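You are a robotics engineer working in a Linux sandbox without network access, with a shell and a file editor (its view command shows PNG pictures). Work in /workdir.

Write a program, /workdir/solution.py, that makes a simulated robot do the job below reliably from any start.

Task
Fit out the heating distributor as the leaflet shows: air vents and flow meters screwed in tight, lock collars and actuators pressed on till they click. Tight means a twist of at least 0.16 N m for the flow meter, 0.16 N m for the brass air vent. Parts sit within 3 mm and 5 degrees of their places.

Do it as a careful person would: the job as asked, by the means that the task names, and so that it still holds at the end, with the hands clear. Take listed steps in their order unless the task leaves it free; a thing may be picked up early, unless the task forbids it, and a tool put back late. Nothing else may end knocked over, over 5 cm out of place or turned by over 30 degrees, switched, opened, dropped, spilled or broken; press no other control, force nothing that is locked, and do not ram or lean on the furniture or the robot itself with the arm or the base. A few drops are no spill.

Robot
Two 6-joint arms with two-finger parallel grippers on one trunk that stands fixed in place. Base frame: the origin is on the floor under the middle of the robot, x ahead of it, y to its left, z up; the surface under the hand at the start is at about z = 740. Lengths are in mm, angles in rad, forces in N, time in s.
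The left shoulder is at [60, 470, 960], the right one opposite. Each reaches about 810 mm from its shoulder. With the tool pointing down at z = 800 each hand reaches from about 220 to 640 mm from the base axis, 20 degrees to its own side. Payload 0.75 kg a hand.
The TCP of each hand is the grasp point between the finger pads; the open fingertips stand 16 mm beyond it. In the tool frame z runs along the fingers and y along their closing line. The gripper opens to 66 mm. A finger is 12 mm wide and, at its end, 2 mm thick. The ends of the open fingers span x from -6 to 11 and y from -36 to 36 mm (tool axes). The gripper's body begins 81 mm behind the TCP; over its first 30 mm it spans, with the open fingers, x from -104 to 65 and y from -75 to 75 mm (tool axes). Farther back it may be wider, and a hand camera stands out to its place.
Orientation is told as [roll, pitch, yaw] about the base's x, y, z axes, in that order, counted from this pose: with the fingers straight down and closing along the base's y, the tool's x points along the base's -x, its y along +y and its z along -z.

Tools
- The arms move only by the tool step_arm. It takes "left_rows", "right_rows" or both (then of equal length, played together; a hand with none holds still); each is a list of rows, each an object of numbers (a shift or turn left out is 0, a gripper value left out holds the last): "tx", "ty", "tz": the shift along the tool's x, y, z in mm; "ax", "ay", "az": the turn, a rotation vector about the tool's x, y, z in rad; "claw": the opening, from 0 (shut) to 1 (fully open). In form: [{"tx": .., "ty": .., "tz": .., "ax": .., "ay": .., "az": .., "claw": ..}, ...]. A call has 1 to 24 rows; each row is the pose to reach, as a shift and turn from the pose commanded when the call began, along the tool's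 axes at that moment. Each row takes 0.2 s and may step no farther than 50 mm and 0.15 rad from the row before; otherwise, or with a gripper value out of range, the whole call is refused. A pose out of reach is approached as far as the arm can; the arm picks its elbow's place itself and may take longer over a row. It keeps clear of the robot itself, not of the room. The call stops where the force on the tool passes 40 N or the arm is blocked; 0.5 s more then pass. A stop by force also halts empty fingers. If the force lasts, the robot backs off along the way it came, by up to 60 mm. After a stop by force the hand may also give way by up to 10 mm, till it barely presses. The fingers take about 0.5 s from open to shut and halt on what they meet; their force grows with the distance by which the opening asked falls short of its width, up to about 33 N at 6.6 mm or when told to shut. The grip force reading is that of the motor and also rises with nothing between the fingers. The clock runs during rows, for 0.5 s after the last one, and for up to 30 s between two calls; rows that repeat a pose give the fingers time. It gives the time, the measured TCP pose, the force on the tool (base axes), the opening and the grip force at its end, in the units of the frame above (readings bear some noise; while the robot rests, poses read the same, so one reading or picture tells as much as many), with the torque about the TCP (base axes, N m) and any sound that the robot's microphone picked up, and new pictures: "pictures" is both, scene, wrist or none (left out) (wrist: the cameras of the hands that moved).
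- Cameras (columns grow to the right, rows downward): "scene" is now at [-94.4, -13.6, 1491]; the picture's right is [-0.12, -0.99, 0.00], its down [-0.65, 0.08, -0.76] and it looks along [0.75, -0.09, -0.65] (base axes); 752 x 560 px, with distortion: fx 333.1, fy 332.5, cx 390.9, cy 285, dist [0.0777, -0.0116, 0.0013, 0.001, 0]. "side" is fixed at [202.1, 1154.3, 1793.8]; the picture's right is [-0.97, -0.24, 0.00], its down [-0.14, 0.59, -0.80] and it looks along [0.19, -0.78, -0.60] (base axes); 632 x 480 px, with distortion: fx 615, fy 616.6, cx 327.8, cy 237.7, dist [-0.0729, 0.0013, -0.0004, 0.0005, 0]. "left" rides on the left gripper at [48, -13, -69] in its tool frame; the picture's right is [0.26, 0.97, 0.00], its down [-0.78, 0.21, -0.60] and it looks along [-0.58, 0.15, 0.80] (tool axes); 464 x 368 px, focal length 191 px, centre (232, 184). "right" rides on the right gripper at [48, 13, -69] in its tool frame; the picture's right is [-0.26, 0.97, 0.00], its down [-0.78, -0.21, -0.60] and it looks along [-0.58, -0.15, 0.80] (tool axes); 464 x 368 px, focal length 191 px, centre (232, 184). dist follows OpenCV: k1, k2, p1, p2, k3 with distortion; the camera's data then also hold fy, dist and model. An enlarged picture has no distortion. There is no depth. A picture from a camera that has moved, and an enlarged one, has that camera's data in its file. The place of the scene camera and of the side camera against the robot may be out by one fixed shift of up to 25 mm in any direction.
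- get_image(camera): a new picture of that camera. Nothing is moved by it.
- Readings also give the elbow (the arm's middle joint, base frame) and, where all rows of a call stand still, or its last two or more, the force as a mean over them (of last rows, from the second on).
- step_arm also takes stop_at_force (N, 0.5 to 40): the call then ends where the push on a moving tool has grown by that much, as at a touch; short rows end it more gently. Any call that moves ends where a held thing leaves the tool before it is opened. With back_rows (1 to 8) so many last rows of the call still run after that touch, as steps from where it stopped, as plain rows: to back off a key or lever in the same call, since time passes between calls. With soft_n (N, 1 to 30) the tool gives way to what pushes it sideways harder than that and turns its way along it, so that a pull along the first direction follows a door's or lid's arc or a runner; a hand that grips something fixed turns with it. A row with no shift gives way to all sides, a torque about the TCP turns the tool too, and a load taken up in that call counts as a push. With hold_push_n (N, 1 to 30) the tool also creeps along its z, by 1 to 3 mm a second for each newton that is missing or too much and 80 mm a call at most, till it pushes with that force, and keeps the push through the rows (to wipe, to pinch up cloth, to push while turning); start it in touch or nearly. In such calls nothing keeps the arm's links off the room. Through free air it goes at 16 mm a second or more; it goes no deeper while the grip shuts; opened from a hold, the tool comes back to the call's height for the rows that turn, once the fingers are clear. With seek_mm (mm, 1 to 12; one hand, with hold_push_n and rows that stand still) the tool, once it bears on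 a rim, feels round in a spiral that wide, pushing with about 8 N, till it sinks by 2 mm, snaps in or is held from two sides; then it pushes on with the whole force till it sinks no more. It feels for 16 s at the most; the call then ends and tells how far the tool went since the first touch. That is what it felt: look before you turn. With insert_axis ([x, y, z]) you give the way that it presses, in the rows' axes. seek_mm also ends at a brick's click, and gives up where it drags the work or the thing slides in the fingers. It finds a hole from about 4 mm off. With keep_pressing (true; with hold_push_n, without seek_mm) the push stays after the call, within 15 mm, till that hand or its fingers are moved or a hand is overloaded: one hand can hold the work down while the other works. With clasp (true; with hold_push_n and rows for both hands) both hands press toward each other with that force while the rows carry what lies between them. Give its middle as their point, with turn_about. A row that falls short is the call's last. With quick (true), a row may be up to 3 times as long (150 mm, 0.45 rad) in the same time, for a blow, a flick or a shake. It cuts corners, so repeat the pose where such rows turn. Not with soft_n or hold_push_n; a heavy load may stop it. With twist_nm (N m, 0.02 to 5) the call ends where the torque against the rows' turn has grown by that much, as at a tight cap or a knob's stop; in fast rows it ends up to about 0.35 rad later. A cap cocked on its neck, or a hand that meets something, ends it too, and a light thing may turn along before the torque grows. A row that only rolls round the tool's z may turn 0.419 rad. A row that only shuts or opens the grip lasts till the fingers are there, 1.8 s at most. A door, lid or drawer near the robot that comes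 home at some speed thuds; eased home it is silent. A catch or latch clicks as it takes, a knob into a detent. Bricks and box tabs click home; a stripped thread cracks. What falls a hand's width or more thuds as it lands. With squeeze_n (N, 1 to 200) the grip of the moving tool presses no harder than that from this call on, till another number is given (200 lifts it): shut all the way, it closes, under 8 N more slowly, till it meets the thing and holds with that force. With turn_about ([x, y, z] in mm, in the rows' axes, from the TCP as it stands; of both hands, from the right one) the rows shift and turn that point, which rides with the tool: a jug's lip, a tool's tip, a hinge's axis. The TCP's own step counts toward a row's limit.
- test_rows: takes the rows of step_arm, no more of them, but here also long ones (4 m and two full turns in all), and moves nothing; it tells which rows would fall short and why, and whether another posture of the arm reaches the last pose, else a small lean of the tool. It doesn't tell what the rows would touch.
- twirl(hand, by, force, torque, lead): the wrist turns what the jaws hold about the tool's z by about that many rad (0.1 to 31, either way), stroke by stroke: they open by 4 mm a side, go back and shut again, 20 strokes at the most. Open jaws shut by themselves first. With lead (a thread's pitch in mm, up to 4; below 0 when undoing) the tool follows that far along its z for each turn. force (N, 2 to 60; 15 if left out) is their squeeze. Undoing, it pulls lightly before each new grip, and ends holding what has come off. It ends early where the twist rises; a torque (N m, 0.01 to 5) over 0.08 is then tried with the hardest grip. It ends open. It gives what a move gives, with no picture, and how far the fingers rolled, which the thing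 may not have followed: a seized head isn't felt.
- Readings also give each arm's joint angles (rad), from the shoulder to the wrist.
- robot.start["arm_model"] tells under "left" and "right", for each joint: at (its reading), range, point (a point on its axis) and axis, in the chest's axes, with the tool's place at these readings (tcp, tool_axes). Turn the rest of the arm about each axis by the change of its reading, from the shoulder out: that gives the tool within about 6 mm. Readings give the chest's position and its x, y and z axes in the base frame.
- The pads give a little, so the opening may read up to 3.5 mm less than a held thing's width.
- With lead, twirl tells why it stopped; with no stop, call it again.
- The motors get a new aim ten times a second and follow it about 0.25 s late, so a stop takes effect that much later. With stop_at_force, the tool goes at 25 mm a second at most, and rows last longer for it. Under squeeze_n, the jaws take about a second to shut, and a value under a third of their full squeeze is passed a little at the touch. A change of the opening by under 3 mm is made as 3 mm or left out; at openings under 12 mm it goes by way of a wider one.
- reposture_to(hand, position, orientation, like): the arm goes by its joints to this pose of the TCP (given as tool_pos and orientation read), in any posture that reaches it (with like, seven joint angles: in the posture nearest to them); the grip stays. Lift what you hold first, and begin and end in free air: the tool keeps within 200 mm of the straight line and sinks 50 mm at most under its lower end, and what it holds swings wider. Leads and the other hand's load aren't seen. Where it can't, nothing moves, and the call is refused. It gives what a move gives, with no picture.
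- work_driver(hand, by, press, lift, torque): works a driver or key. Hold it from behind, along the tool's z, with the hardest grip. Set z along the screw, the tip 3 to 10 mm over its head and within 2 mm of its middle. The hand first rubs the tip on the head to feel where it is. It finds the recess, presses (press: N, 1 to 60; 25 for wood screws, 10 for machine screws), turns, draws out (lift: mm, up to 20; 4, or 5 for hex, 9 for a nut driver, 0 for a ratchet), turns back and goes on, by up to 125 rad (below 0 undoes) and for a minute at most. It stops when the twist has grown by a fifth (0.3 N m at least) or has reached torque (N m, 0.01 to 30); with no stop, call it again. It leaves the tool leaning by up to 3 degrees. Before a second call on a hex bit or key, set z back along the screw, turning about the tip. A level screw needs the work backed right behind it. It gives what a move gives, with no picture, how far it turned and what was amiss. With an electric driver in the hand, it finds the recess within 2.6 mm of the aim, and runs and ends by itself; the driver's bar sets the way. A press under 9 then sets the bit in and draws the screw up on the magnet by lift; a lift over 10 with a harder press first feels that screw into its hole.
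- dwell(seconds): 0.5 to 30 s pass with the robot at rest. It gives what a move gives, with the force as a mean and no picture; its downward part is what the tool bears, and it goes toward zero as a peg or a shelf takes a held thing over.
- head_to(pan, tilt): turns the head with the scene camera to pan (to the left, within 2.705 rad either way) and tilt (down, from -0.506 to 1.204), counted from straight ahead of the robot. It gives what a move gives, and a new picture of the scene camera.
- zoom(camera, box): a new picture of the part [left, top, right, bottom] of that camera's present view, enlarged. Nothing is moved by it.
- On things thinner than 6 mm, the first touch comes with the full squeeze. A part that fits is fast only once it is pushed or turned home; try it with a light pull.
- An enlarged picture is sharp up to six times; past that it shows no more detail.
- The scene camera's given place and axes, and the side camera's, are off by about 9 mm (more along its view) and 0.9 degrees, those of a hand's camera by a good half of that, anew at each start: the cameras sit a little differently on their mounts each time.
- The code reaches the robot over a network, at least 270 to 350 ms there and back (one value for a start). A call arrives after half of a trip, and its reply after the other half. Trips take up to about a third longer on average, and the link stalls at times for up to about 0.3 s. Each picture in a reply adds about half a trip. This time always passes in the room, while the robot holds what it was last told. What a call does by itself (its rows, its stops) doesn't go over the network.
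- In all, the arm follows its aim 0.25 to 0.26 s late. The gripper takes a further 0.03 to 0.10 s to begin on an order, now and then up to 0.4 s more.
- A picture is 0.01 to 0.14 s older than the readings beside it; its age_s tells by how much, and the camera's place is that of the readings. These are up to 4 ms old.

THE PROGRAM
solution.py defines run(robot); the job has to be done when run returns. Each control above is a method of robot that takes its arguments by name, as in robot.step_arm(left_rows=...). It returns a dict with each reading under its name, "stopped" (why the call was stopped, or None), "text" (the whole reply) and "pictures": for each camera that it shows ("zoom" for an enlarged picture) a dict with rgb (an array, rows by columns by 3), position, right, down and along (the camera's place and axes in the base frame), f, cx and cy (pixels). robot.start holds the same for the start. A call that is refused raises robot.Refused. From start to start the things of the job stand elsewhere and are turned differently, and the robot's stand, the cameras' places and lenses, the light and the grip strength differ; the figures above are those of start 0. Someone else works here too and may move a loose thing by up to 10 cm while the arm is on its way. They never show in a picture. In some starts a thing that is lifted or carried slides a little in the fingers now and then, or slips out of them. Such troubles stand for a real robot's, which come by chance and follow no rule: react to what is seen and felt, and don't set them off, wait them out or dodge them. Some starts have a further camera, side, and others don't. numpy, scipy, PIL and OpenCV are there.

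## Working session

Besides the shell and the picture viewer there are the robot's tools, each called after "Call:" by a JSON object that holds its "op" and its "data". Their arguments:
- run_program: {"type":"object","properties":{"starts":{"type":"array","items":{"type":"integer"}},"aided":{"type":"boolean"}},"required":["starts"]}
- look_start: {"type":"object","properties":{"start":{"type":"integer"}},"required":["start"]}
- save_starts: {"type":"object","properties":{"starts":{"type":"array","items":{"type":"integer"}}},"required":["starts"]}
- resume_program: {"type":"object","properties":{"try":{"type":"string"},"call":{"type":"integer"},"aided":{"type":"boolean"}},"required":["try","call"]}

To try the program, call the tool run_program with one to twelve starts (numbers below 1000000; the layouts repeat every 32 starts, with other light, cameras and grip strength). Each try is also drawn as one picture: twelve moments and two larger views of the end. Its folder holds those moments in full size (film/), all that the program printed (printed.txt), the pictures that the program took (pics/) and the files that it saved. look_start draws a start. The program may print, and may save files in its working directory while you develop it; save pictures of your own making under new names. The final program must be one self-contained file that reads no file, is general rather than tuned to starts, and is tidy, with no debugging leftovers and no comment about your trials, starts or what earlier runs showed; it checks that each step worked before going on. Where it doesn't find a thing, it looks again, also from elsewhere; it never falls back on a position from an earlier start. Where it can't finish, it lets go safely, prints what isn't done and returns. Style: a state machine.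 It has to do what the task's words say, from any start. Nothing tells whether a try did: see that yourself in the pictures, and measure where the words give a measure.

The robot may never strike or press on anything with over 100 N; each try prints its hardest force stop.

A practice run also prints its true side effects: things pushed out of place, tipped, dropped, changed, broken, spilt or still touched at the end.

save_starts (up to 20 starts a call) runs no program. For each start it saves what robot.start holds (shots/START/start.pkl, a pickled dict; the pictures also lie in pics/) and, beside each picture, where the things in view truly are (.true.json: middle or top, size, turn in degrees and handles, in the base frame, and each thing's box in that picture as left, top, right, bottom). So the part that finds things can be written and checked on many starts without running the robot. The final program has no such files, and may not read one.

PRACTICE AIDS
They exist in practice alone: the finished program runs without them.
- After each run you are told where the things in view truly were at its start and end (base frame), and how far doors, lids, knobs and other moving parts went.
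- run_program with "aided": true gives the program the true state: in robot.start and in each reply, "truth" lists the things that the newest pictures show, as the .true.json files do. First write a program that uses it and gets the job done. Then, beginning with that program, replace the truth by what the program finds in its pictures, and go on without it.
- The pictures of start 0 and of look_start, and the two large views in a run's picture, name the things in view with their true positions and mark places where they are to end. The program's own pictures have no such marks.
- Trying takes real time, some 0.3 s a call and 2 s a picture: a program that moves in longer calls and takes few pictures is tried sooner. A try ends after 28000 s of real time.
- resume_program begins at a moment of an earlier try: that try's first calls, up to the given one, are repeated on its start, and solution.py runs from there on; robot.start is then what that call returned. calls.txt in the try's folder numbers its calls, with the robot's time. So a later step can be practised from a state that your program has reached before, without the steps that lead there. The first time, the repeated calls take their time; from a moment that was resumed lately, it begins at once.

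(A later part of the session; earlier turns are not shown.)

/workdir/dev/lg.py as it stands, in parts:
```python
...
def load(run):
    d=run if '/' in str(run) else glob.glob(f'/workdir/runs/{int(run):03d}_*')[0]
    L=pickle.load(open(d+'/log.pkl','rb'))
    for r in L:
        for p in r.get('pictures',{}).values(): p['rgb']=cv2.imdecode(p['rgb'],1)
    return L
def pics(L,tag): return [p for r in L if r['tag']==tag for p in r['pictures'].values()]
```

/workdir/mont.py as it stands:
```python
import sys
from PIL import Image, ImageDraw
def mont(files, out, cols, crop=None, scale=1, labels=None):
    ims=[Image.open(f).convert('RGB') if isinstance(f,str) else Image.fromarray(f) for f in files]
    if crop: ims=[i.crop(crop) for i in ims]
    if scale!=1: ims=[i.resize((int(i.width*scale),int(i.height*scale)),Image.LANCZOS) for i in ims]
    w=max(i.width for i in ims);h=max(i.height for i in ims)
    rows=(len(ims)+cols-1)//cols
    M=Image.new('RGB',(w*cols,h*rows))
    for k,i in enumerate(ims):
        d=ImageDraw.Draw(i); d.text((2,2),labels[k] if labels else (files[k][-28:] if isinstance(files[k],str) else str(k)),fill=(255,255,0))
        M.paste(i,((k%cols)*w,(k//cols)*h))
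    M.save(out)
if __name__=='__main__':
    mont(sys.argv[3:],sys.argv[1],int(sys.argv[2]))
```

```bash
cd /workdir/dev; cat p5_arm.py lib2.py e0.py
```

```text
# ---------------------------------------------------------------------------
# An arm: where its hand truly is, and moves that allow for its friction
# ---------------------------------------------------------------------------

OPEN = 66.0
SLACK = np.array([0.003, 0.021, 0.004, 0.003, 0.003, 0.004])   # half the dead band of each joint
ROW_KEYS = ("tx", "ty", "tz", "ax", "ay", "az")


class Arm:
    """A Kalman filter keeps the arm's errors: a nudge of its shoulder, its joints' offsets, a nudge of its camera."""

    def __init__(self, robot, hand):
        self.robot, self.hand = robot, hand
        self.read(robot.dwell(seconds=0.5))
        self.nominal_mount = inv(self.reading) @ self.picture().given
        self.errors = np.zeros(18)
        self.doubt = np.diag(np.r_[15, 15, 3, 0.005, 0.005, 0.02, 0.015, 0.015, 0.015, 0.05, 0.05, 0.03,
                                   4, 4, 6, 0.007, 0.007, 0.007] ** 2)
        self.seen_at = self.joints
        self.command = frame(self.reading[:3, 3], self.reading[:3, :3])
        self.sag, self.way = np.zeros(6), np.zeros(6)

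    def read(self, reply):
        self.reply = reply
        axes = Rotation.from_euler("xyz", reply[f"{self.hand}_orientation"]).as_matrix() @ DOWN
        self.reading = frame(reply[f"{self.hand}_tool_pos"], axes)
        self.joints = inverse(self.hand, self.reading)
        self.width = reply[f"{self.hand}_grip_width"]
        self.force = np.array(reply[f"{self.hand}_ft_force"])
        self.torque = np.array(reply[f"{self.hand}_torque"])
        return reply

    def tool(self, joints=None, errors=None):
        """Where the tool truly is at these joint readings."""
        joints, errors = self.joints if joints is None else joints, self.errors if errors is None else errors
        return nudge(forward(self.hand, joints + errors[6:12])[0], errors[:6], SHOULDER[self.hand])

    def mount(self, errors=None):
        return nudge(self.nominal_mount, (self.errors if errors is None else errors)[12:])

    def camera(self, errors=None):
        return self.tool(errors=errors) @ self.mount(errors)

    def joints_for(self, pose):
        """The joint readings at which the tool truly has this pose."""
        return inverse(self.hand, inv(nudge(np.eye(4), self.errors[:6], SHOULDER[self.hand])) @ pose) - self.errors[6:12]

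    def fingers(self):
        """The fingers as a body in the camera's frame."""
        return finger_solids(self.width), inv(self.mount())

    def learn(self, pictures, solids, predict, centre, others, least):
        """Fits a model whose pose in the camera's frame is predict(errors), and updates the errors by it."""
        def linearised(errors):
            pose = predict(errors)
            miss = lambda other: np.r_[apply(other, centre) - apply(pose, centre), gap(pose, other)[3:]]
            return pose, miss, np.array([miss(predict(errors + step)) * 1e4 for step in np.eye(18) * 1e-4]).T

        self.doubt[6:12, 6:12] += np.eye(6) * 0.002 ** 2 * min(1.0, norm(self.joints - self.seen_at))
        self.seen_at = self.joints
        floor = spread_of(0.3, 0.1)
        pose, _, slope = linearised(self.errors)
        prior = slope @ self.doubt @ slope.T + floor
        pivot = apply(pose, centre)
        if np.sqrt(np.trace(prior[:3, :3])) > 3:
            found = search(pictures, solids, pose, pivot, 1.5 * prior, others, tries=3000)
        else:
            found = fit(pictures, solids, pose, pivot, 9 * prior, others)
        if found.score < least or found.count < 40:
            return None
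        noise, errors = floor + np.linalg.inv(found.information + 0.01 * np.linalg.inv(prior)), self.errors
        for _ in range(3):
            _, miss, slope = linearised(errors)
            gain = self.doubt @ slope.T @ np.linalg.inv(slope @ self.doubt @ slope.T + noise)
            errors = self.errors + gain @ (miss(found.pose) + slope @ (errors - self.errors))
        self.errors, self.doubt = errors, self.doubt - gain @ slope @ self.doubt
        return found

    def run(self, path, opening=None, **options):
        """Goes through a list of joint readings, leading each joint by its dead band."""
        aims, previous = [], self.joints
        for goal in path:
            self.way = np.where(abs(goal - previous) > 0.0008, np.sign(goal - previous), self.way)
            aims.append(forward(self.hand, goal - self.sag + self.way * SLACK)[0])
            previous = goal
        reply = self.send(aims, opening, **options)
        if not reply["stopped"]:
            sag = self.joints - inverse(self.hand, self.command) + self.way * SLACK
            self.sag += (sag - self.sag) * (0.6, 1.0, 0.6, 0.6, 0.6, 0.6)
        return reply

    def send(self, aims, opening=None, **options):
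        """Commands these poses as they are, with rows in between where a step is too long."""
        poses = [self.command]
        for goal in aims:
            origin, step = poses[-1], gap(poses[-1], goal)
            count = int(max(norm(step[:3]) / 48, norm(step[3:]) / 0.145)) + 1
            poses += [nudge(origin, step * (k + 1) / count) for k in range(count)]
        for first in range(1, len(poses), 24):
            steps = [inv(self.command) @ pose for pose in poses[first:first + 24]]
            rows = [dict(zip(ROW_KEYS, np.r_[step[:3, 3], rotvec(step[:3, :3])].tolist())) for step in steps]
            if opening is not None:
                rows[0]["claw"] = opening / OPEN
            reply = self.read(self.robot.step_arm(**{f"{self.hand}_rows": rows}, **options))
            self.command = self.reading if reply["stopped"] else poses[first:first + 24][-1]
            if reply["stopped"]:
                break
        return reply

    def slide(self, goal, stride=25.0, **options):
        """Moves the tool along a straight line."""
        origin = self.tool()
        step = gap(origin, goal)
        count = int(max(norm(step[:3]) / stride, norm(step[3:]) / 0.12)) + 1
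        return self.run([self.joints_for(nudge(origin, step * (k + 1) / count)) for k in range(count)], **options)

    def swing(self, goal, **options):
        """Moves the tool along a line in the joints."""
        step = self.joints_for(goal) - self.joints
        count = int(abs(step * (3, 3, 2, 1, 1, 1)).max() / 0.14) + 1
        return self.run([self.joints + step * (k + 1) / count for k in range(count)], **options)

    def picture(self):
        return Picture(self.robot.get_image(camera=self.hand)["pictures"][self.hand])

import pickle, time
np.set_printoptions(precision=2, suppress=True, linewidth=200)
LOG=[]; TAG=['']
class Spy:
    def __init__(s,robot):
        s._r=robot; s.start=robot.start; s.Refused=robot.Refused; s._rec('start',robot.start,{})
    def _rec(s,name,r,k):
        rec={a:b for a,b in r.items() if a not in('pictures','text','arm_model')}
        rec['pictures']={c:dict(p,rgb=cv2.imencode('.jpg',p['rgb'],[1,95])[1]) for c,p in r.get('pictures',{}).items()}
        rec.update(name=name,args=k,tag=TAG[0],text=r.get('text','')[-400:] if name!='step_arm' else '\n'.join(l for l in r['text'].split('\n') if not l.startswith(('left','right','chest','head','time','stops so'))))
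        LOG.append(rec)
    def __getattr__(s,name):
        def f(**k):
            r=getattr(s._r,name)(**k); s._rec(name,r,k)
            if name=='step_arm' and LOG[-1]['text'].strip(): print('   >>',len(LOG)-1,LOG[-1]['text'][:300].replace('\n',' | '))
            return r
        return f
def tag(t): TAG[0]=t
def note(**k): LOG[-1].setdefault('notes',{}).update(k)
def zoom_px(robot,cam,size,uv,half):
    W,H=size; w=max(half,W/12); hh=w*H/W; u=np.clip(uv[0],w,W-w); v=np.clip(uv[1],hh,H-hh)
    return robot.zoom(camera=cam,box=[float(u-w),float(v-hh),float(u+w),float(v+hh)])['pictures']['zoom']
def zoom_at(robot,cam,c,P,half):
    d=np.array(P)-c['position']; z=d@c['along']
    return zoom_px(robot,cam,c['rgb'].shape[1::-1],(c['cx']+c['f']*(d@c['right'])/z,c['cy']+c['f']*(d@c['down'])/z),half*c['f']/z)
def say(a,t='',goal=None):
    e='' if goal is None else gap(goal,a.tool())*[1,1,1,57.3,57.3,57.3]
    tau=jacobian(a.hand,a.joints).T@np.r_[a.force/1000,a.torque]
    print(len(LOG)-1,t,'t',a.reply['time'],a.tool()[:3,3].round(1),'err',e,'lag',(1000*(a.joints-inverse(a.hand,a.command))).round(0),'F',a.force,'T',a.torque,'roll %.2f'%tau[5],'w',a.width,a.reply[a.hand+'_gripper_force'])
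def run(robot):
    try: main(Spy(robot))
    finally: pickle.dump(LOG,open('log.pkl','wb'))

BLANK=Picture(dict(f=190.7,cx=232,cy=184,rgb=np.zeros((368,464,3)),right=[1,0,0],down=[0,1,0],along=[0,0,1],position=[0,0,0]))
W=frame((550.2,-9.9,740))
def calib(a,others=()):
    p=a.picture()
    f=a.learn([p],DISTRIBUTOR,lambda e:inv(a.camera(e))@W,np.array([0,0,60.]),[a.fingers(),*others],0.2)
    g=a.learn([p],finger_solids(a.width),lambda e:inv(a.mount(e)),np.zeros(3),[],0.4)
    print('calib',f and (round(f.score,2),f.count),g and round(g.score,2),a.errors*np.r_[1,1,1,[1000]*9,1,1,1,[1000]*3])
    note(cam=a.camera(),tool=a.tool(),width=a.width)
    return p
def find(a,kind,at,sig=4):
    p=a.picture(); C=a.camera(); T=inv(C)@frame(at)
    f=search([p],kind.solids,T,apply(T,[0,0,25]),spread_of([sig,sig,1],0.5,C[:3,:3].T),[a.fingers()],tries=600)
    note(cam=C,tool=a.tool(),width=a.width,part=C@f.pose)
    print('find',round(f.score,2),(C@f.pose)[:3,3],(C@f.pose)[:3,2]); return apply(C@f.pose,[0,0,25])-UP*25
def close_up(robot,a,P,half=45):
    p=BLANK; q=apply(inv(a.camera()),P)
    z=Picture(zoom_px(robot,a.hand,p.size,p.project(q),half*p.focal[0]/q[2])); note(cam=a.camera(),tool=a.tool(),width=a.width); return z

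def in_hand(robot,a,kind,held,mid,half,sig=2):
    p=a.picture(); z=close_up(robot,a,apply(a.tool()@held,[0,0,mid]),half); M=inv(a.mount())
    f=(search if sig>1 else fit)([z],kind.solids,M@held,M[:3,3],spread_of([sig,.4,sig],[.6,sig,.01],M[:3,:3]),[a.fingers()])
    h=inv(M)@f.pose; T=a.tool()@h; note(part=T)
    print('  held',round(f.score,2),h[:3,3],'pitch %.1f roll %.1f'%(np.degrees(np.arctan2(-h[0,2],-h[2,2])),np.degrees(h[1,2])),'world',T[:3,3],np.degrees(T[:2,2]))
    return h
def start(robot,hand,lift=False):
    a=Arm(robot,hand); o=Arm(robot,'right' if hand=='left' else 'left'); s=1 if hand=='left' else -1
    if lift: o.send([o.command]*3,opening=66); o.slide(raised(o.tool(),120))
    o.swing(frame([330,-s*450,1050],aim(0,0)))
    sc=robot.head_to(pan=0,tilt=0.85)['pictures']['scene']
    T=frame([400,s*200,1000],aim(-.7*s,0.2)); a.swing(T)
    a.read(robot.reposture_to(hand=hand,position=T[:3,3].tolist(),orientation=Rotation.from_matrix(T[:3,:3]@DOWN).as_euler('xyz').tolist())); a.command=T; a.sag=np.zeros(6); say(a,'rep',T)
    tag('cal')
    for P,az,t in (((480,60,945),-.8,.4),((460,40,940),-.2,.5),((520,70,945),-1.4,.6)):
        T=frame(np.array(P)*(1,s,1),aim(az*s,t)); a.swing(T); calib(a)
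    return a,sc
def pick(robot,a,kind,foot,H,az,tilt,opening=50):
    tag('pick')
    a.swing(frame(foot+[-40*np.cos(az),-40*np.sin(az),170],aim(az,tilt)))
    foot=find(a,kind,foot)
    G=frame(foot+UP*H,aim(az,tilt)); back=lambda d:G@frame((0,0,-d))
    a.slide(back(70),opening=opening); foot=find(a,kind,foot); G=frame(foot+UP*H,aim(az,tilt))
    for d in (25,8,0): a.slide(back(d))
    say(a,'at',G); a.send([a.command]*3,opening=0); say(a,'shut',G)
    held=inv(a.tool())@frame(foot,rot(UP*az))
    a.slide(raised(a.tool(),25),stride=8); a.slide(raised(G,130))
    return held
def truth(name,near):
    T=[t for r in LOG[::-1][:6] if r.get('truth') for t in r['truth'] if name in t['name'] and norm((np.array(t['centre'])-near)[:2])<20]
    return T and (T[0]['centre'][:2],T[0]['foot_top_z'][0],T[0]['yaw'],T[0]['tilt'])
```

```bash
cd /workdir/dev; cat e6.py e7.py e8.py e9.py lg.py dv.py sh.py
```

```text
def main(robot):
    a,sc=start(robot,'left')
    held=pick(robot,a,METER,np.array([553,291,751.]),27,-.6,.5)
    held=in_hand(robot,a,METER,held,30,60)
    port=apply(W,[-50,55,PORT_TOP]); tag('port')
    at=lambda h,az: frame(port+UP*h,rot(UP*az))@inv(held)
    A0,A1=-.77+.8,-.77-.8
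    a.swing(at(50,A0))
    for d in (25,12,5):
        a.slide(at(d,A0))
        if d in (12,5): calib(a,[(METER.solids,inv(a.mount())@held)])
    held=in_hand(robot,a,METER,held,10,40,1)
    for d in (0,-3,-6):
        a.slide(at(d,A0)); say(a,'in',at(0,A0))
    a.picture(); print(truth('meter',port))
    tag('screw'); z=-3.5
    for k in range(20):
        sag=a.sag.copy()
        r=a.run([a.joints_for(at(z,az))+[0,.015*(k<2),0,0,0,0] for az in np.linspace(A0,A1,17)[1:]],twist_nm=0.2)
        a.sag=sag
        az=np.arctan2(*(a.tool()@held)[1::-1,0]); k>11 and say(a,'turned %.0f'%np.degrees(A0-az))
        if k>11: a.picture(); print('   ',truth('meter',port))
        stop=r['stopped']
        a.run([a.joints]*3,opening=40)
        held=inv(frame(UP*(22.5-z),aim(0,.5)))
        a.run([a.joints_for(at(z+2,x)) for x in np.linspace(az,A0,13)[1:]]); a.slide(at(z,A0))
        a.send([a.command]*3,opening=0); pass
        z=-3.5; held=inv(a.tool())@frame(port+UP*z,rot(UP*A0))
        if stop: break
    close_up(robot,a,port+UP*10,40)
    for x in np.linspace(A0,A0-.9,16)[1:]:
        a.run([a.joints_for(at(z,x))]); a.sag=sag.copy(); a.picture(); say(a,'step %.0f'%np.degrees(A0-x)); print('   ',truth('meter',port))
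    close_up(robot,a,port+UP*10,40)
def press(robot,a,name,P,n=10):
    q=a.joints.copy(); c=inverse(a.hand,a.command)
    for k in range(1,n):
        r=a.send([forward(a.hand,c+[0,.02*k,0,0,0,0])[0]]); a.picture(); say(a,'press'); print('    dq',((a.joints-q)*1000).round(0),truth(name,P))
        if r['stopped']: break
    a.send([forward(a.hand,c)[0]])
def main(robot):
    a,sc=start(robot,'right',True)
    held=pick(robot,a,COLLAR,np.array([489,-335,740.]),22,1.1,.6,60)
    held=in_hand(robot,a,COLLAR,held,12,45)
    port=apply(W,[-50,55,PORT_TOP]); tag('port'); A0=.86
    at=lambda h,az: frame(port+UP*h,rot(UP*az))@inv(held)
    a.swing(raised(a.tool(),60)); a.swing(at(100,A0))
    for d in (80,70,66):
        a.slide(at(d,A0)); say(a,'down',at(d,A0))
        calib(a,[(COLLAR.solids,inv(a.mount())@held)])
    held=in_hand(robot,a,COLLAR,held,0,50,1)
    for d in (58,45,35,25,17,10,5,0):
        a.slide(at(d,A0)); a.picture(); say(a,'in %d'%d,at(d,A0)); print('   ',truth('collar',port))
    held=in_hand(robot,a,COLLAR,held,10,40,2)
    press(robot,a,'collar',port,8)
    held=in_hand(robot,a,COLLAR,held,10,40,2)
    a.send([a.command]*3,opening=60); a.slide(raised(a.tool(),110))
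    held=pick(robot,a,ACTUATOR,np.array([583,-370,740.]),45,.9,.6,66)
    held=in_hand(robot,a,ACTUATOR,held,22,65)
    port=apply(W,[50,-55,VALVE_TOP]); tag('valve'); A0=.8
    a.swing(raised(a.tool(),60)); a.swing(at(70,A0))
    for d in (25,12,5):
        a.slide(at(d,A0)); say(a,'down',at(d,A0))
        calib(a,[(ACTUATOR.solids,inv(a.mount())@held)])
    held=in_hand(robot,a,ACTUATOR,held,15,60,1)
    for d in (0,-4,-8,-12):
        a.slide(at(d,A0)); a.picture(); say(a,'in %d'%d,at(d,A0)); print('   ',truth('actuator',port))
    press(robot,a,'actuator',port,8)
    held=in_hand(robot,a,ACTUATOR,held,15,60,2)
    a.send([a.command]*3,opening=66); a.slide(raised(a.tool(),80))
def place(robot,a,kind,held,port,A0,deep,name):
    at=lambda h,az: frame(port+UP*h,rot(UP*az))@inv(held)
    a.swing(at(50,A0))
    for d in (25,12,5):
        a.slide(at(d,A0))
        if d in (12,5): calib(a,[(kind.solids,inv(a.mount())@held)])
    held=in_hand(robot,a,kind,held,20,60,1)
    for d in deep:
        a.slide(at(d,A0)); a.picture(); say(a,'in %d'%d,at(d,A0)); print('   ',truth(name,port))
    held=in_hand(robot,a,kind,held,20,60,1)
    return held
def main(robot):
    a,sc=start(robot,'left')
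    held=pick(robot,a,VENT,np.array([632,204,751.]),52,-.45,.55,56)
    held=in_hand(robot,a,VENT,held,32,70); close_up(robot,a,apply(a.tool()@held,[0,0,10]),25)
    port=apply(W,[-50,0,PORT_TOP]); tag('park')
    held=place(robot,a,VENT,held,port,-.8,(0,-4,-8,-11,-14),'vent')
    a.send([a.command]*3,opening=56); a.picture(); print('released',truth('vent',port)); a.slide(raised(a.tool(),70)); a.picture()
    a,sc=start(robot,'right')
    held=pick(robot,a,VENT,port-UP*11,52,.8,.55,56)
    held=in_hand(robot,a,VENT,held,32,70)
    port=apply(W,[50,-121.7,PORT_TOP]); tag('port'); A0,A1=.56+.85,.56-.85
    at=lambda h,az: frame(port+UP*h,rot(UP*az))@inv(held)
    held=place(robot,a,VENT,held,port,A0,(0,-3,-6),'vent')
    tag('screw'); z=-3.5
    for k in range(20):
        sag=a.sag.copy()
        r=a.run([a.joints_for(at(z,az))+[0,.015*(k<2),0,0,0,0] for az in np.linspace(A0,A1,14)[1:]],twist_nm=0.2)
        a.sag=sag
        az=np.arctan2(*(a.tool()@held)[1::-1,0])
        if k<2 or k>9: say(a,'turned %.0f'%np.degrees(A0-az)); a.picture(); print('   ',truth('vent',port))
        stop=r['stopped']
        a.run([a.joints]*2,opening=46)
        held=inv(frame(UP*(48-z),aim(0,.55)))
        a.run([a.joints_for(at(z+2,x)) for x in np.linspace(az,A0,13)[1:]]); a.slide(at(z,A0))
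        a.send([a.command]*3,opening=0)
        held=inv(a.tool())@frame(port+UP*z,rot(UP*A0))
        if stop: break
    close_up(robot,a,port+UP*20,55)
    for x in np.linspace(A0,A0-.7,11)[1:]:
        a.run([a.joints_for(at(z,x))]); a.sag=sag.copy(); a.picture(); print('step %.0f'%np.degrees(A0-x),a.torque,truth('vent',port))
    close_up(robot,a,port+UP*20,55)
def main(robot):
    arms=[Arm(robot,h) for h in HANDS]
    for a,s in zip(arms,(1,-1)): a.swing(frame([300,s*560,1060],aim(0,0)))
    tag('scene'); sc=robot.head_to(pan=0,tilt=0.85)['pictures']['scene']
    for t,P,half in (('dist',[550,-10,790],210),('L',[530,290,770],270),('R',[530,-290,770],270),('wide',[560,0,850],560)):
        tag(t); zoom_at(robot,'scene',sc,P,half)
import pickle, cv2, numpy as np, glob, sys
sys.path.insert(0,'/workdir')
from mont import mont
def load(run):
    d=run if '/' in str(run) else glob.glob(f'/workdir/runs/{int(run):03d}_*')[0]
    L=pickle.load(open(d+'/log.pkl','rb'))
    for r in L:
        for p in r.get('pictures',{}).values(): p['rgb']=cv2.imdecode(p['rgb'],1)
    return L
def pics(L,tag): return [p for r in L if r['tag']==tag for p in r['pictures'].values()]
from lg import *
for f in ('p0_base','p1_solid','p2_vision','p3_kin','p4_model'): exec(open(f'/workdir/dev/{f}.py').read())
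np.set_printoptions(precision=2,suppress=True,linewidth=200)
def draw(pic,solids,pose,others=(),S=2,col=(0,255,0),base=None,flip=False,spacing=2.5):
    im=cv2.resize(pic.rgb,None,fx=S,fy=S,interpolation=cv2.INTER_CUBIC).clip(0,255).astype('u1') if base is None else base
    e=Edges(pic,solids,pose,others,spacing=spacing)
    for p,pl in zip(e.place(pose)[0],e.plain):
        q=(p+0.5)*S-0.5
        cv2.circle(im,(int(q[0]*16),int(q[1]*16)),10,(255,0,255) if pl else col,-1,cv2.LINE_AA,4)
    return im[::-1,::-1].copy() if flip else im
def filepic(f):
    import json
    from PIL import Image
    d=json.load(open(f+'.json')); d['rgb']=np.array(Image.open(f+'.png').convert('RGB')); return Picture(d)
def P(r): return Picture(list(r['pictures'].values())[0])
import sys
from lg import *
run=sys.argv[1]; cols=int(sys.argv[2]); scale=float(sys.argv[3])
L=load(run); ims=[];labs=[]
if len(sys.argv)==4:
    for i,r in enumerate(L):
        if r['pictures']: print(i,r['name'],r['tag'],r['args'].get('camera',''),end=' | ')
    sys.exit()
for k in sys.argv[4:]:
    r=L[int(k)]
    for c,p in r['pictures'].items():
        im=p['rgb']; cam=r['args'].get('camera',c)
        if cam in('left','right'): im=im[::-1,::-1].copy()
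        im=cv2.resize(im,(int(464*scale),int(464*scale*im.shape[0]/im.shape[1])),interpolation=cv2.INTER_AREA)
        ims.append(im); labs.append(f"{k} {r['tag']}")
mont(ims,'/workdir/m.png',cols,labels=labs)
```

```bash
cd /workdir; ls runs runs/013_start0; cd dev; export OMP_NUM_THREADS=1 OPENBLAS_NUM_THREADS=1; python3 sh.py 013_start0 2 1; cat ../shots/0/pics/*scene.true.json | head -c 3500
```

```text
runs:
001_start0
003_start0
004_start0
005_start1
005_start3
005_start9
006_start0
007_start0
008_start0
009_start0
010_start0
011_start0
012_start0
013_start0
013_start1
013_start2
013_start3
013_start4
013_start5
013_start6
013_start7
013_start8
013_start9

runs/013_start0:
calls.txt
film
film.png
log.pkl
pics
printed.txt
solution.py
{"time_s": 0.0, "things": [{"name": "brass air vent", "centre": [624.0, 274.0, 787.0], "size": [33.0, 33.0, 72.0], "yaw": -83.0, "tilt": 0, "foot_top_z": [751.0, 823.0], "box": [246, 302, 262, 322]}, {"name": "brass air vent", "centre": [632.0, 204.0, 787.0], "size": [33.0, 33.0, 72.0], "yaw": -83.0, "tilt": 0, "foot_top_z": [751.0, 823.0], "box": [272, 298, 288, 317]}, {"name": "flow meter", "centre": [553.0, 291.0, 788.0], "size": [26.0, 26.0, 74.0], "yaw": -83.0, "tilt": 0, "foot_top_z": [751.0, 825.0], "box": [237, 321, 251, 342]}, {"name": "flow meter", "centre": [560.0, 231.0, 788.0], "size": [26.0, 26.0, 74.0], "yaw": -83.0, "tilt": 0, "foot_top_z": [751.0, 825.0], "box": [261, 317, 275, 337]}, {"name": "flow meter", "centre": [567.0, 171.0, 788.0], "size": [26.0, 26.0, 74.0], "yaw": -83.0, "tilt": 0, "foot_top_z": [751.0, 825.0], "box": [285, 313, 297, 333]}, {"name": "red lock collar", "centre": [491.0, -183.0, 753.0], "size": [35.0, 35.0, 26.0], "yaw": -96.0, "tilt": 0, "foot_top_z": [740.0, 766.0], "box": [415, 332, 429, 348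]}, {"name": "red lock collar", "centre": [489.0, -335.0, 753.0], "size": [35.0, 35.0, 26.0], "yaw": -123.0, "tilt": 0, "foot_top_z": [740.0, 766.0], "box": [469, 327, 483, 343]}, {"name": "red lock collar", "centre": [386.0, -388.0, 753.0], "size": [35.0, 35.0, 26.0], "yaw": -74.0, "tilt": 0, "foot_top_z": [740.0, 766.0], "box": [501, 355, 518, 373]}, {"name": "white valve actuator", "centre": [551.0, -188.0, 767.0], "size": [43.0, 43.0, 55.0], "yaw": -98.0, "tilt": 0, "foot_top_z": [740.0, 795.0], "box": [412, 309, 428, 332]}, {"name": "white valve actuator", "centre": [545.0, -253.0, 767.0], "size": [43.0, 43.0, 55.0], "yaw": -82.0, "tilt": 0, "foot_top_z": [740.0, 795.0], "box": [435, 308, 451, 331]}, {"name": "white valve actuator", "centre": [583.0, -370.0, 767.0], "size": [43.0, 43.0, 55.0], "yaw": -69.0, "tilt": 0, "foot_top_z": [740.0, 795.0], "box": [470, 297, 486, 318]}]}Traceback (most recent call last):
  File "/workdir/dev/sh.py", line 4, in <module>
    L=load(run); ims=[];labs=[]
  File "/workdir/dev/lg.py", line 5, in load
    d=run if '/' in str(run) else glob.glob(f'/workdir/runs/{int(run):03d}_*')[0]
                                                             ~~~^^^^^
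ValueError: invalid literal for int() with base 10: '013_start0'
```

Call:
{"op": "run_program", "data": {"starts": [10,11,12,13,14,15,16,17,18,19], "aided": true}}

```text
start 10: the program ran to its end; ended at 21 s after 12 calls; force stops 0; side effects: none; picture: runs/014_start10/film.png
truly, at the start (base frame, mm): brass air vent middle [604.0, 278.0, 787.0], turned -113.0 degrees; brass air vent middle [576.0, 213.0, 787.0], turned -113.0 degrees; flow meter middle [551.0, 327.0, 788.0], turned -113.0 degrees; flow meter middle [528.0, 272.0, 788.0], turned -113.0 degrees; flow meter middle [504.0, 217.0, 788.0], turned -113.0 degrees; red lock collar middle [569.0, -177.0, 753.0], turned -67.0 degrees; red lock collar middle [525.0, -336.0, 753.0], turned -89.0 degrees; red lock collar middle [344.0, -318.0, 753.0], turned -129.0 degrees; white valve actuator middle [457.0, -177.0, 767.0], turned -125.0 degrees; white valve actuator middle [600.0, -336.0, 767.0], turned -64.0 degrees; white valve actuator middle [667.0, -405.0, 767.0], turned -81.0 degrees; drilled wooden block middle [559.0, 259.0, 751.0], turned -113.0 degrees; leaflet middle [800.0, -89.0, 873.0], turned -90.0 degrees
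truly, at the end (base frame, mm): brass air vent middle [604.0, 278.0, 787.0], turned -113.0 degrees; brass air vent middle [576.0, 213.0, 787.0], turned -113.0 degrees; flow meter middle [551.0, 327.0, 788.0], turned -113.0 degrees; flow meter middle [528.0, 272.0, 788.0], turned -113.0 degrees; flow meter middle [504.0, 217.0, 788.0], turned -113.0 degrees; red lock collar middle [569.0, -177.0, 753.0], turned -67.0 degrees; red lock collar middle [525.0, -336.0, 753.0], turned -89.0 degrees; red lock collar middle [344.0, -318.0, 753.0], turned -129.0 degrees; white valve actuator middle [457.0, -177.0, 767.0], turned -125.0 degrees; white valve actuator middle [600.0, -336.0, 767.0], turned -64.0 degrees; white valve actuator middle [667.0, -405.0, 767.0], turned -81.0 degrees

start 11: the program ran to its end; ended at 13 s after 11 calls; force stops 0; side effects: none; picture: runs/014_start11/film.png
truly, at the start (base frame, mm): brass air vent middle [531.0, -291.0, 787.0], turned 95.0 degrees; brass air vent middle [525.0, -221.0, 787.0], turned 95.0 degrees; flow meter middle [600.0, -310.0, 788.0], turned 95.0 degrees; flow meter middle [595.0, -251.0, 788.0], turned 95.0 degrees; flow meter middle [591.0, -191.0, 788.0], turned 95.0 degrees; red lock collar middle [693.0, 252.0, 753.0], turned 93.0 degrees; red lock collar middle [678.0, 325.0, 753.0], turned 124.0 degrees; red lock collar middle [726.0, 388.0, 753.0], turned 58.0 degrees; white valve actuator middle [406.0, 214.0, 767.0], turned 68.0 degrees; white valve actuator middle [552.0, 255.0, 767.0], turned 92.0 degrees; white valve actuator middle [452.0, 330.0, 767.0], turned 114.0 degrees
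truly, at the end (base frame, mm): brass air vent middle [531.0, -291.0, 787.0], turned 95.0 degrees; brass air vent middle [525.0, -221.0, 787.0], turned 95.0 degrees; flow meter middle [600.0, -310.0, 788.0], turned 95.0 degrees; flow meter middle [595.0, -251.0, 788.0], turned 95.0 degrees; flow meter middle [591.0, -191.0, 788.0], turned 95.0 degrees; red lock collar middle [693.0, 252.0, 753.0], turned 93.0 degrees; red lock collar middle [678.0, 325.0, 753.0], turned 124.0 degrees; red lock collar middle [726.0, 388.0, 753.0], turned 58.0 degrees; white valve actuator middle [406.0, 214.0, 767.0], turned 68.0 degrees; white valve actuator middle [552.0, 255.0, 767.0], turned 92.0 degrees; white valve actuator middle [452.0, 330.0, 767.0], turned 114.0 degrees

start 12: the program ran to its end; ended at 20 s after 12 calls; force stops 0; side effects: none; picture: runs/014_start12/film.png
truly, at the start (base frame, mm): brass air vent middle [541.0, 294.0, 787.0], turned -86.0 degrees; brass air vent middle [546.0, 224.0, 787.0], turned -86.0 degrees; flow meter middle [471.0, 314.0, 788.0], turned -86.0 degrees; flow meter middle [476.0, 254.0, 788.0], turned -86.0 degrees; flow meter middle [481.0, 194.0, 788.0], turned -86.0 degrees; red lock collar middle [385.0, -143.0, 753.0], turned -117.0 degrees; red lock collar middle [438.0, -241.0, 753.0], turned -96.0 degrees; red lock collar middle [358.0, -295.0, 753.0], turned -66.0 degrees; white valve actuator middle [551.0, -220.0, 767.0], turned -96.0 degrees; white valve actuator middle [579.0, -293.0, 767.0], turned -112.0 degrees; white valve actuator middle [549.0, -383.0, 767.0], turned -105.0 degrees; drilled wooden block middle [510.0, 257.0, 751.0], turned -86.0 degrees
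truly, at the end (base frame, mm): brass air vent middle [541.0, 294.0, 787.0], turned -86.0 degrees; brass air vent middle [546.0, 224.0, 787.0], turned -86.0 degrees; flow meter middle [471.0, 314.0, 788.0], turned -86.0 degrees; flow meter middle [476.0, 254.0, 788.0], turned -86.0 degrees; flow meter middle [481.0, 194.0, 788.0], turned -86.0 degrees; red lock collar middle [385.0, -143.0, 753.0], turned -117.0 degrees; red lock collar middle [438.0, -241.0, 753.0], turned -96.0 degrees; red lock collar middle [358.0, -295.0, 753.0], turned -66.0 degrees; white valve actuator middle [551.0, -220.0, 767.0], turned -96.0 degrees; white valve actuator middle [579.0, -293.0, 767.0], turned -112.0 degrees; white valve actuator middle [549.0, -383.0, 767.0], turned -105.0 degrees

start 13: the program ran to its end; ended at 22 s after 13 calls; force stops 0; side effects: none; picture: runs/014_start13/film.png
truly, at the start (base frame, mm): brass air vent middle [551.0, 332.0, 787.0], turned -64.0 degrees; brass air vent middle [581.0, 269.0, 787.0], turned -64.0 degrees; flow meter middle [479.0, 325.0, 788.0], turned -64.0 degrees; flow meter middle [505.0, 271.0, 788.0], turned -64.0 degrees; flow meter middle [531.0, 217.0, 788.0], turned -64.0 degrees; red lock collar middle [349.0, -194.0, 753.0], turned -88.0 degrees; red lock collar middle [418.0, -217.0, 753.0], turned -95.0 degrees; red lock collar middle [497.0, -446.0, 753.0], turned -61.0 degrees; white valve actuator middle [660.0, -267.0, 767.0], turned -88.0 degrees; white valve actuator middle [556.0, -210.0, 767.0], turned -92.0 degrees; white valve actuator middle [608.0, -376.0, 767.0], turned -112.0 degrees; drilled wooden block middle [535.0, 286.0, 751.0], turned -64.0 degrees
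truly, at the end (base frame, mm): brass air vent middle [551.0, 332.0, 787.0], turned -64.0 degrees; brass air vent middle [581.0, 269.0, 787.0], turned -64.0 degrees; flow meter middle [479.0, 325.0, 788.0], turned -64.0 degrees; flow meter middle [505.0, 271.0, 788.0], turned -64.0 degrees; flow meter middle [531.0, 217.0, 788.0], turned -64.0 degrees; red lock collar middle [349.0, -194.0, 753.0], turned -88.0 degrees; red lock collar middle [418.0, -217.0, 753.0], turned -95.0 degrees; red lock collar middle [497.0, -446.0, 753.0], turned -61.0 degrees; white valve actuator middle [660.0, -267.0, 767.0], turned -88.0 degrees; white valve actuator middle [556.0, -210.0, 767.0], turned -92.0 degrees; white valve actuator middle [608.0, -376.0, 767.0], turned -112.0 degrees

start 14: the program ran to its end; ended at 18 s after 12 calls; force stops 0; side effects: none; picture: runs/014_start14/film.png
truly, at the start (base frame, mm): brass air vent middle [530.0, 304.0, 787.0], turned -92.0 degrees; brass air vent middle [528.0, 234.0, 787.0], turned -92.0 degrees; flow meter middle [463.0, 331.0, 788.0], turned -92.0 degrees; flow meter middle [461.0, 271.0, 788.0], turned -92.0 degrees; flow meter middle [460.0, 211.0, 788.0], turned -92.0 degrees; red lock collar middle [406.0, -132.0, 753.0], turned -70.0 degrees; red lock collar middle [503.0, -327.0, 753.0], turned -115.0 degrees; red lock collar middle [462.0, -443.0, 753.0], turned -81.0 degrees; white valve actuator middle [584.0, -218.0, 767.0], turned -102.0 degrees; white valve actuator middle [625.0, -322.0, 767.0], turned -61.0 degrees; white valve actuator middle [585.0, -401.0, 767.0], turned -85.0 degrees; drilled wooden block middle [495.0, 270.0, 751.0], turned -92.0 degrees
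truly, at the end (base frame, mm): brass air vent middle [530.0, 304.0, 787.0], turned -92.0 degrees; brass air vent middle [528.0, 234.0, 787.0], turned -92.0 degrees; flow meter middle [463.0, 331.0, 788.0], turned -92.0 degrees; flow meter middle [461.0, 271.0, 788.0], turned -92.0 degrees; flow meter middle [460.0, 211.0, 788.0], turned -92.0 degrees; red lock collar middle [406.0, -132.0, 753.0], turned -70.0 degrees; red lock collar middle [503.0, -327.0, 753.0], turned -115.0 degrees; red lock collar middle [462.0, -443.0, 753.0], turned -81.0 degrees; white valve actuator middle [584.0, -218.0, 767.0], turned -102.0 degrees; white valve actuator middle [625.0, -322.0, 767.0], turned -61.0 degrees; white valve actuator middle [585.0, -401.0, 767.0], turned -85.0 degrees

start 15: the program ran to its end; ended at 18 s after 12 calls; force stops 0; side effects: none; picture: runs/014_start15/film.png
truly, at the start (base frame, mm): brass air vent middle [637.0, 248.0, 787.0], turned -126.0 degrees; brass air vent middle [596.0, 192.0, 787.0], turned -126.0 degrees; flow meter middle [596.0, 308.0, 788.0], turned -126.0 degrees; flow meter middle [561.0, 260.0, 788.0], turned -126.0 degrees; flow meter middle [526.0, 211.0, 788.0], turned -126.0 degrees; red lock collar middle [497.0, -201.0, 753.0], turned -64.0 degrees; red lock collar middle [392.0, -279.0, 753.0], turned -107.0 degrees; red lock collar middle [388.0, -369.0, 753.0], turned -125.0 degrees; white valve actuator middle [562.0, -193.0, 767.0], turned -99.0 degrees; white valve actuator middle [575.0, -328.0, 767.0], turned -59.0 degrees; white valve actuator middle [708.0, -404.0, 767.0], turned -128.0 degrees
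truly, at the end (base frame, mm): brass air vent middle [637.0, 248.0, 787.0], turned -126.0 degrees; brass air vent middle [596.0, 192.0, 787.0], turned -126.0 degrees; flow meter middle [596.0, 308.0, 788.0], turned -126.0 degrees; flow meter middle [561.0, 260.0, 788.0], turned -126.0 degrees; flow meter middle [526.0, 211.0, 788.0], turned -126.0 degrees; red lock collar middle [497.0, -201.0, 753.0], turned -64.0 degrees; red lock collar middle [392.0, -279.0, 753.0], turned -107.0 degrees; red lock collar middle [388.0, -369.0, 753.0], turned -125.0 degrees; white valve actuator middle [562.0, -193.0, 767.0], turned -99.0 degrees; white valve actuator middle [575.0, -328.0, 767.0], turned -59.0 degrees; white valve actuator middle [708.0, -404.0, 767.0], turned -128.0 degrees

start 16: the program ran to its end; ended at 17 s after 11 calls; force stops 0; side effects: none; picture: runs/014_start16/film.png
truly, at the start (base frame, mm): brass air vent middle [610.0, 362.0, 787.0], turned -69.0 degrees; brass air vent middle [636.0, 296.0, 787.0], turned -69.0 degrees; flow meter middle [538.0, 360.0, 788.0], turned -69.0 degrees; flow meter middle [560.0, 304.0, 788.0], turned -69.0 degrees; flow meter middle [581.0, 248.0, 788.0], turned -69.0 degrees; red lock collar middle [439.0, -161.0, 753.0], turned -54.0 degrees; red lock collar middle [406.0, -252.0, 753.0], turned -101.0 degrees; red lock collar middle [470.0, -444.0, 753.0], turned -85.0 degrees; white valve actuator middle [547.0, -273.0, 767.0], turned -86.0 degrees; white valve actuator middle [542.0, -349.0, 767.0], turned -106.0 degrees; white valve actuator middle [618.0, -458.0, 767.0], turned -72.0 degrees; leaflet middle [781.0, -134.0, 873.0], turned -106.0 degrees
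truly, at the end (base frame, mm): brass air vent middle [610.0, 362.0, 787.0], turned -69.0 degrees; brass air vent middle [636.0, 296.0, 787.0], turned -69.0 degrees; flow meter middle [538.0, 360.0, 788.0], turned -69.0 degrees; flow meter middle [560.0, 304.0, 788.0], turned -69.0 degrees; flow meter middle [581.0, 248.0, 788.0], turned -69.0 degrees; red lock collar middle [439.0, -161.0, 753.0], turned -54.0 degrees; red lock collar middle [406.0, -252.0, 753.0], turned -101.0 degrees; red lock collar middle [470.0, -444.0, 753.0], turned -85.0 degrees; white valve actuator middle [547.0, -273.0, 767.0], turned -86.0 degrees; white valve actuator middle [542.0, -349.0, 767.0], turned -106.0 degrees; white valve actuator middle [618.0, -458.0, 767.0], turned -72.0 degrees

start 17: the program ran to its end; ended at 22 s after 13 calls; force stops 0; side effects: none; picture: runs/014_start17/film.png
truly, at the start (base frame, mm): brass air vent middle [498.0, 263.0, 787.0], turned -94.0 degrees; brass air vent middle [494.0, 193.0, 787.0], turned -94.0 degrees; flow meter middle [432.0, 293.0, 788.0], turned -94.0 degrees; flow meter middle [428.0, 233.0, 788.0], turned -94.0 degrees; flow meter middle [424.0, 173.0, 788.0], turned -94.0 degrees; red lock collar middle [423.0, -193.0, 753.0], turned -126.0 degrees; red lock collar middle [376.0, -326.0, 753.0], turned -72.0 degrees; red lock collar middle [486.0, -292.0, 753.0], turned -75.0 degrees; white valve actuator middle [572.0, -235.0, 767.0], turned -117.0 degrees; white valve actuator middle [652.0, -312.0, 767.0], turned -78.0 degrees; white valve actuator middle [540.0, -361.0, 767.0], turned -76.0 degrees; drilled wooden block middle [462.0, 231.0, 751.0], turned -94.0 degrees
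truly, at the end (base frame, mm): brass air vent middle [498.0, 263.0, 787.0], turned -94.0 degrees; brass air vent middle [494.0, 193.0, 787.0], turned -94.0 degrees; flow meter middle [432.0, 293.0, 788.0], turned -94.0 degrees; flow meter middle [428.0, 233.0, 788.0], turned -94.0 degrees; flow meter middle [424.0, 173.0, 788.0], turned -94.0 degrees; red lock collar middle [423.0, -193.0, 753.0], turned -126.0 degrees; red lock collar middle [376.0, -326.0, 753.0], turned -72.0 degrees; red lock collar middle [486.0, -292.0, 753.0], turned -75.0 degrees; white valve actuator middle [572.0, -235.0, 767.0], turned -117.0 degrees; white valve actuator middle [652.0, -312.0, 767.0], turned -78.0 degrees; white valve actuator middle [540.0, -361.0, 767.0], turned -76.0 degrees

start 18: the program ran to its end; ended at 22 s after 13 calls; force stops 0; side effects: none; picture: runs/014_start18/film.png
truly, at the start (base frame, mm): brass air vent middle [491.0, 327.0, 787.0], turned -59.0 degrees; brass air vent middle [527.0, 267.0, 787.0], turned -59.0 degrees; flow meter middle [420.0, 313.0, 788.0], turned -59.0 degrees; flow meter middle [450.0, 262.0, 788.0], turned -59.0 degrees; flow meter middle [481.0, 210.0, 788.0], turned -59.0 degrees; red lock collar middle [413.0, -115.0, 753.0], turned -79.0 degrees; red lock collar middle [458.0, -247.0, 753.0], turned -109.0 degrees; red lock collar middle [391.0, -293.0, 753.0], turned -100.0 degrees; white valve actuator middle [561.0, -186.0, 767.0], turned -82.0 degrees; white valve actuator middle [609.0, -256.0, 767.0], turned -83.0 degrees; white valve actuator middle [598.0, -375.0, 767.0], turned -56.0 degrees; drilled wooden block middle [480.0, 279.0, 751.0], turned -59.0 degrees
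truly, at the end (base frame, mm): brass air vent middle [491.0, 327.0, 787.0], turned -59.0 degrees; brass air vent middle [527.0, 267.0, 787.0], turned -59.0 degrees; flow meter middle [420.0, 313.0, 788.0], turned -59.0 degrees; flow meter middle [450.0, 262.0, 788.0], turned -59.0 degrees; flow meter middle [481.0, 210.0, 788.0], turned -59.0 degrees; red lock collar middle [413.0, -115.0, 753.0], turned -79.0 degrees; red lock collar middle [458.0, -247.0, 753.0], turned -109.0 degrees; red lock collar middle [391.0, -293.0, 753.0], turned -100.0 degrees; white valve actuator middle [561.0, -186.0, 767.0], turned -82.0 degrees; white valve actuator middle [609.0, -256.0, 767.0], turned -83.0 degrees; white valve actuator middle [598.0, -375.0, 767.0], turned -56.0 degrees

start 19: the program ran to its end; ended at 23 s after 13 calls; force stops 0; side effects: none; picture: runs/014_start19/film.png
truly, at the start (base frame, mm): brass air vent middle [519.0, 271.0, 787.0], turned -113.0 degrees; brass air vent middle [492.0, 206.0, 787.0], turned -113.0 degrees; flow meter middle [466.0, 320.0, 788.0], turned -113.0 degrees; flow meter middle [442.0, 265.0, 788.0], turned -113.0 degrees; flow meter middle [419.0, 209.0, 788.0], turned -113.0 degrees; red lock collar middle [415.0, -145.0, 753.0], turned -83.0 degrees; red lock collar middle [467.0, -265.0, 753.0], turned -87.0 degrees; red lock collar middle [618.0, -426.0, 753.0], turned -59.0 degrees; white valve actuator middle [596.0, -221.0, 767.0], turned -78.0 degrees; white valve actuator middle [625.0, -323.0, 767.0], turned -98.0 degrees; white valve actuator middle [517.0, -458.0, 767.0], turned -77.0 degrees; drilled wooden block middle [474.0, 251.0, 751.0], turned -113.0 degrees
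truly, at the end (base frame, mm): brass air vent middle [519.0, 271.0, 787.0], turned -113.0 degrees; brass air vent middle [492.0, 206.0, 787.0], turned -113.0 degrees; flow meter middle [466.0, 320.0, 788.0], turned -113.0 degrees; flow meter middle [442.0, 265.0, 788.0], turned -113.0 degrees; flow meter middle [419.0, 209.0, 788.0], turned -113.0 degrees; red lock collar middle [415.0, -145.0, 753.0], turned -83.0 degrees; red lock collar middle [467.0, -265.0, 753.0], turned -87.0 degrees; red lock collar middle [618.0, -426.0, 753.0], turned -59.0 degrees; white valve actuator middle [596.0, -221.0, 767.0], turned -78.0 degrees; white valve actuator middle [625.0, -323.0, 767.0], turned -98.0 degrees; white valve actuator middle [517.0, -458.0, 767.0], turned -77.0 degrees
```

```bash
cd /workdir/dev; export OMP_NUM_THREADS=1 OPENBLAS_NUM_THREADS=1; cat > m1.py <<'E'
from lg import *
ims=[];labs=[]
for s in (0,2):
    L=load(f'/workdir/runs/013_start{s}')
    for t in ('scene','wide','L','R'):
        p=pics(L,t)[0]; ims.append(p['rgb']); labs.append(f'{s} {t}'); print(p['rgb'].shape,p['f'],p.get('dist'))
ims=[cv2.resize(i,(752,560)) for i in ims]
mont(ims[:4],'/workdir/m.png',2,labels=labs[:4]); mont(ims[4:],'/workdir/m1.png',2,labels=labs[4:])
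E
python3 m1.py
```

```text
(560, 752, 3) 333.1 [ 0.0777 -0.0116  0.0013  0.001   0.    ]
(561, 752, 3) 619.6 None
(561, 752, 3) 1324.0 None
(561, 752, 3) 1325.6 None
(560, 752, 3) 316.3 [ 0.0777 -0.0116  0.0013  0.001   0.    ]
(561, 752, 3) 619.4 None
(561, 752, 3) 1323.7 None
(561, 752, 3) 1324.5 None
```

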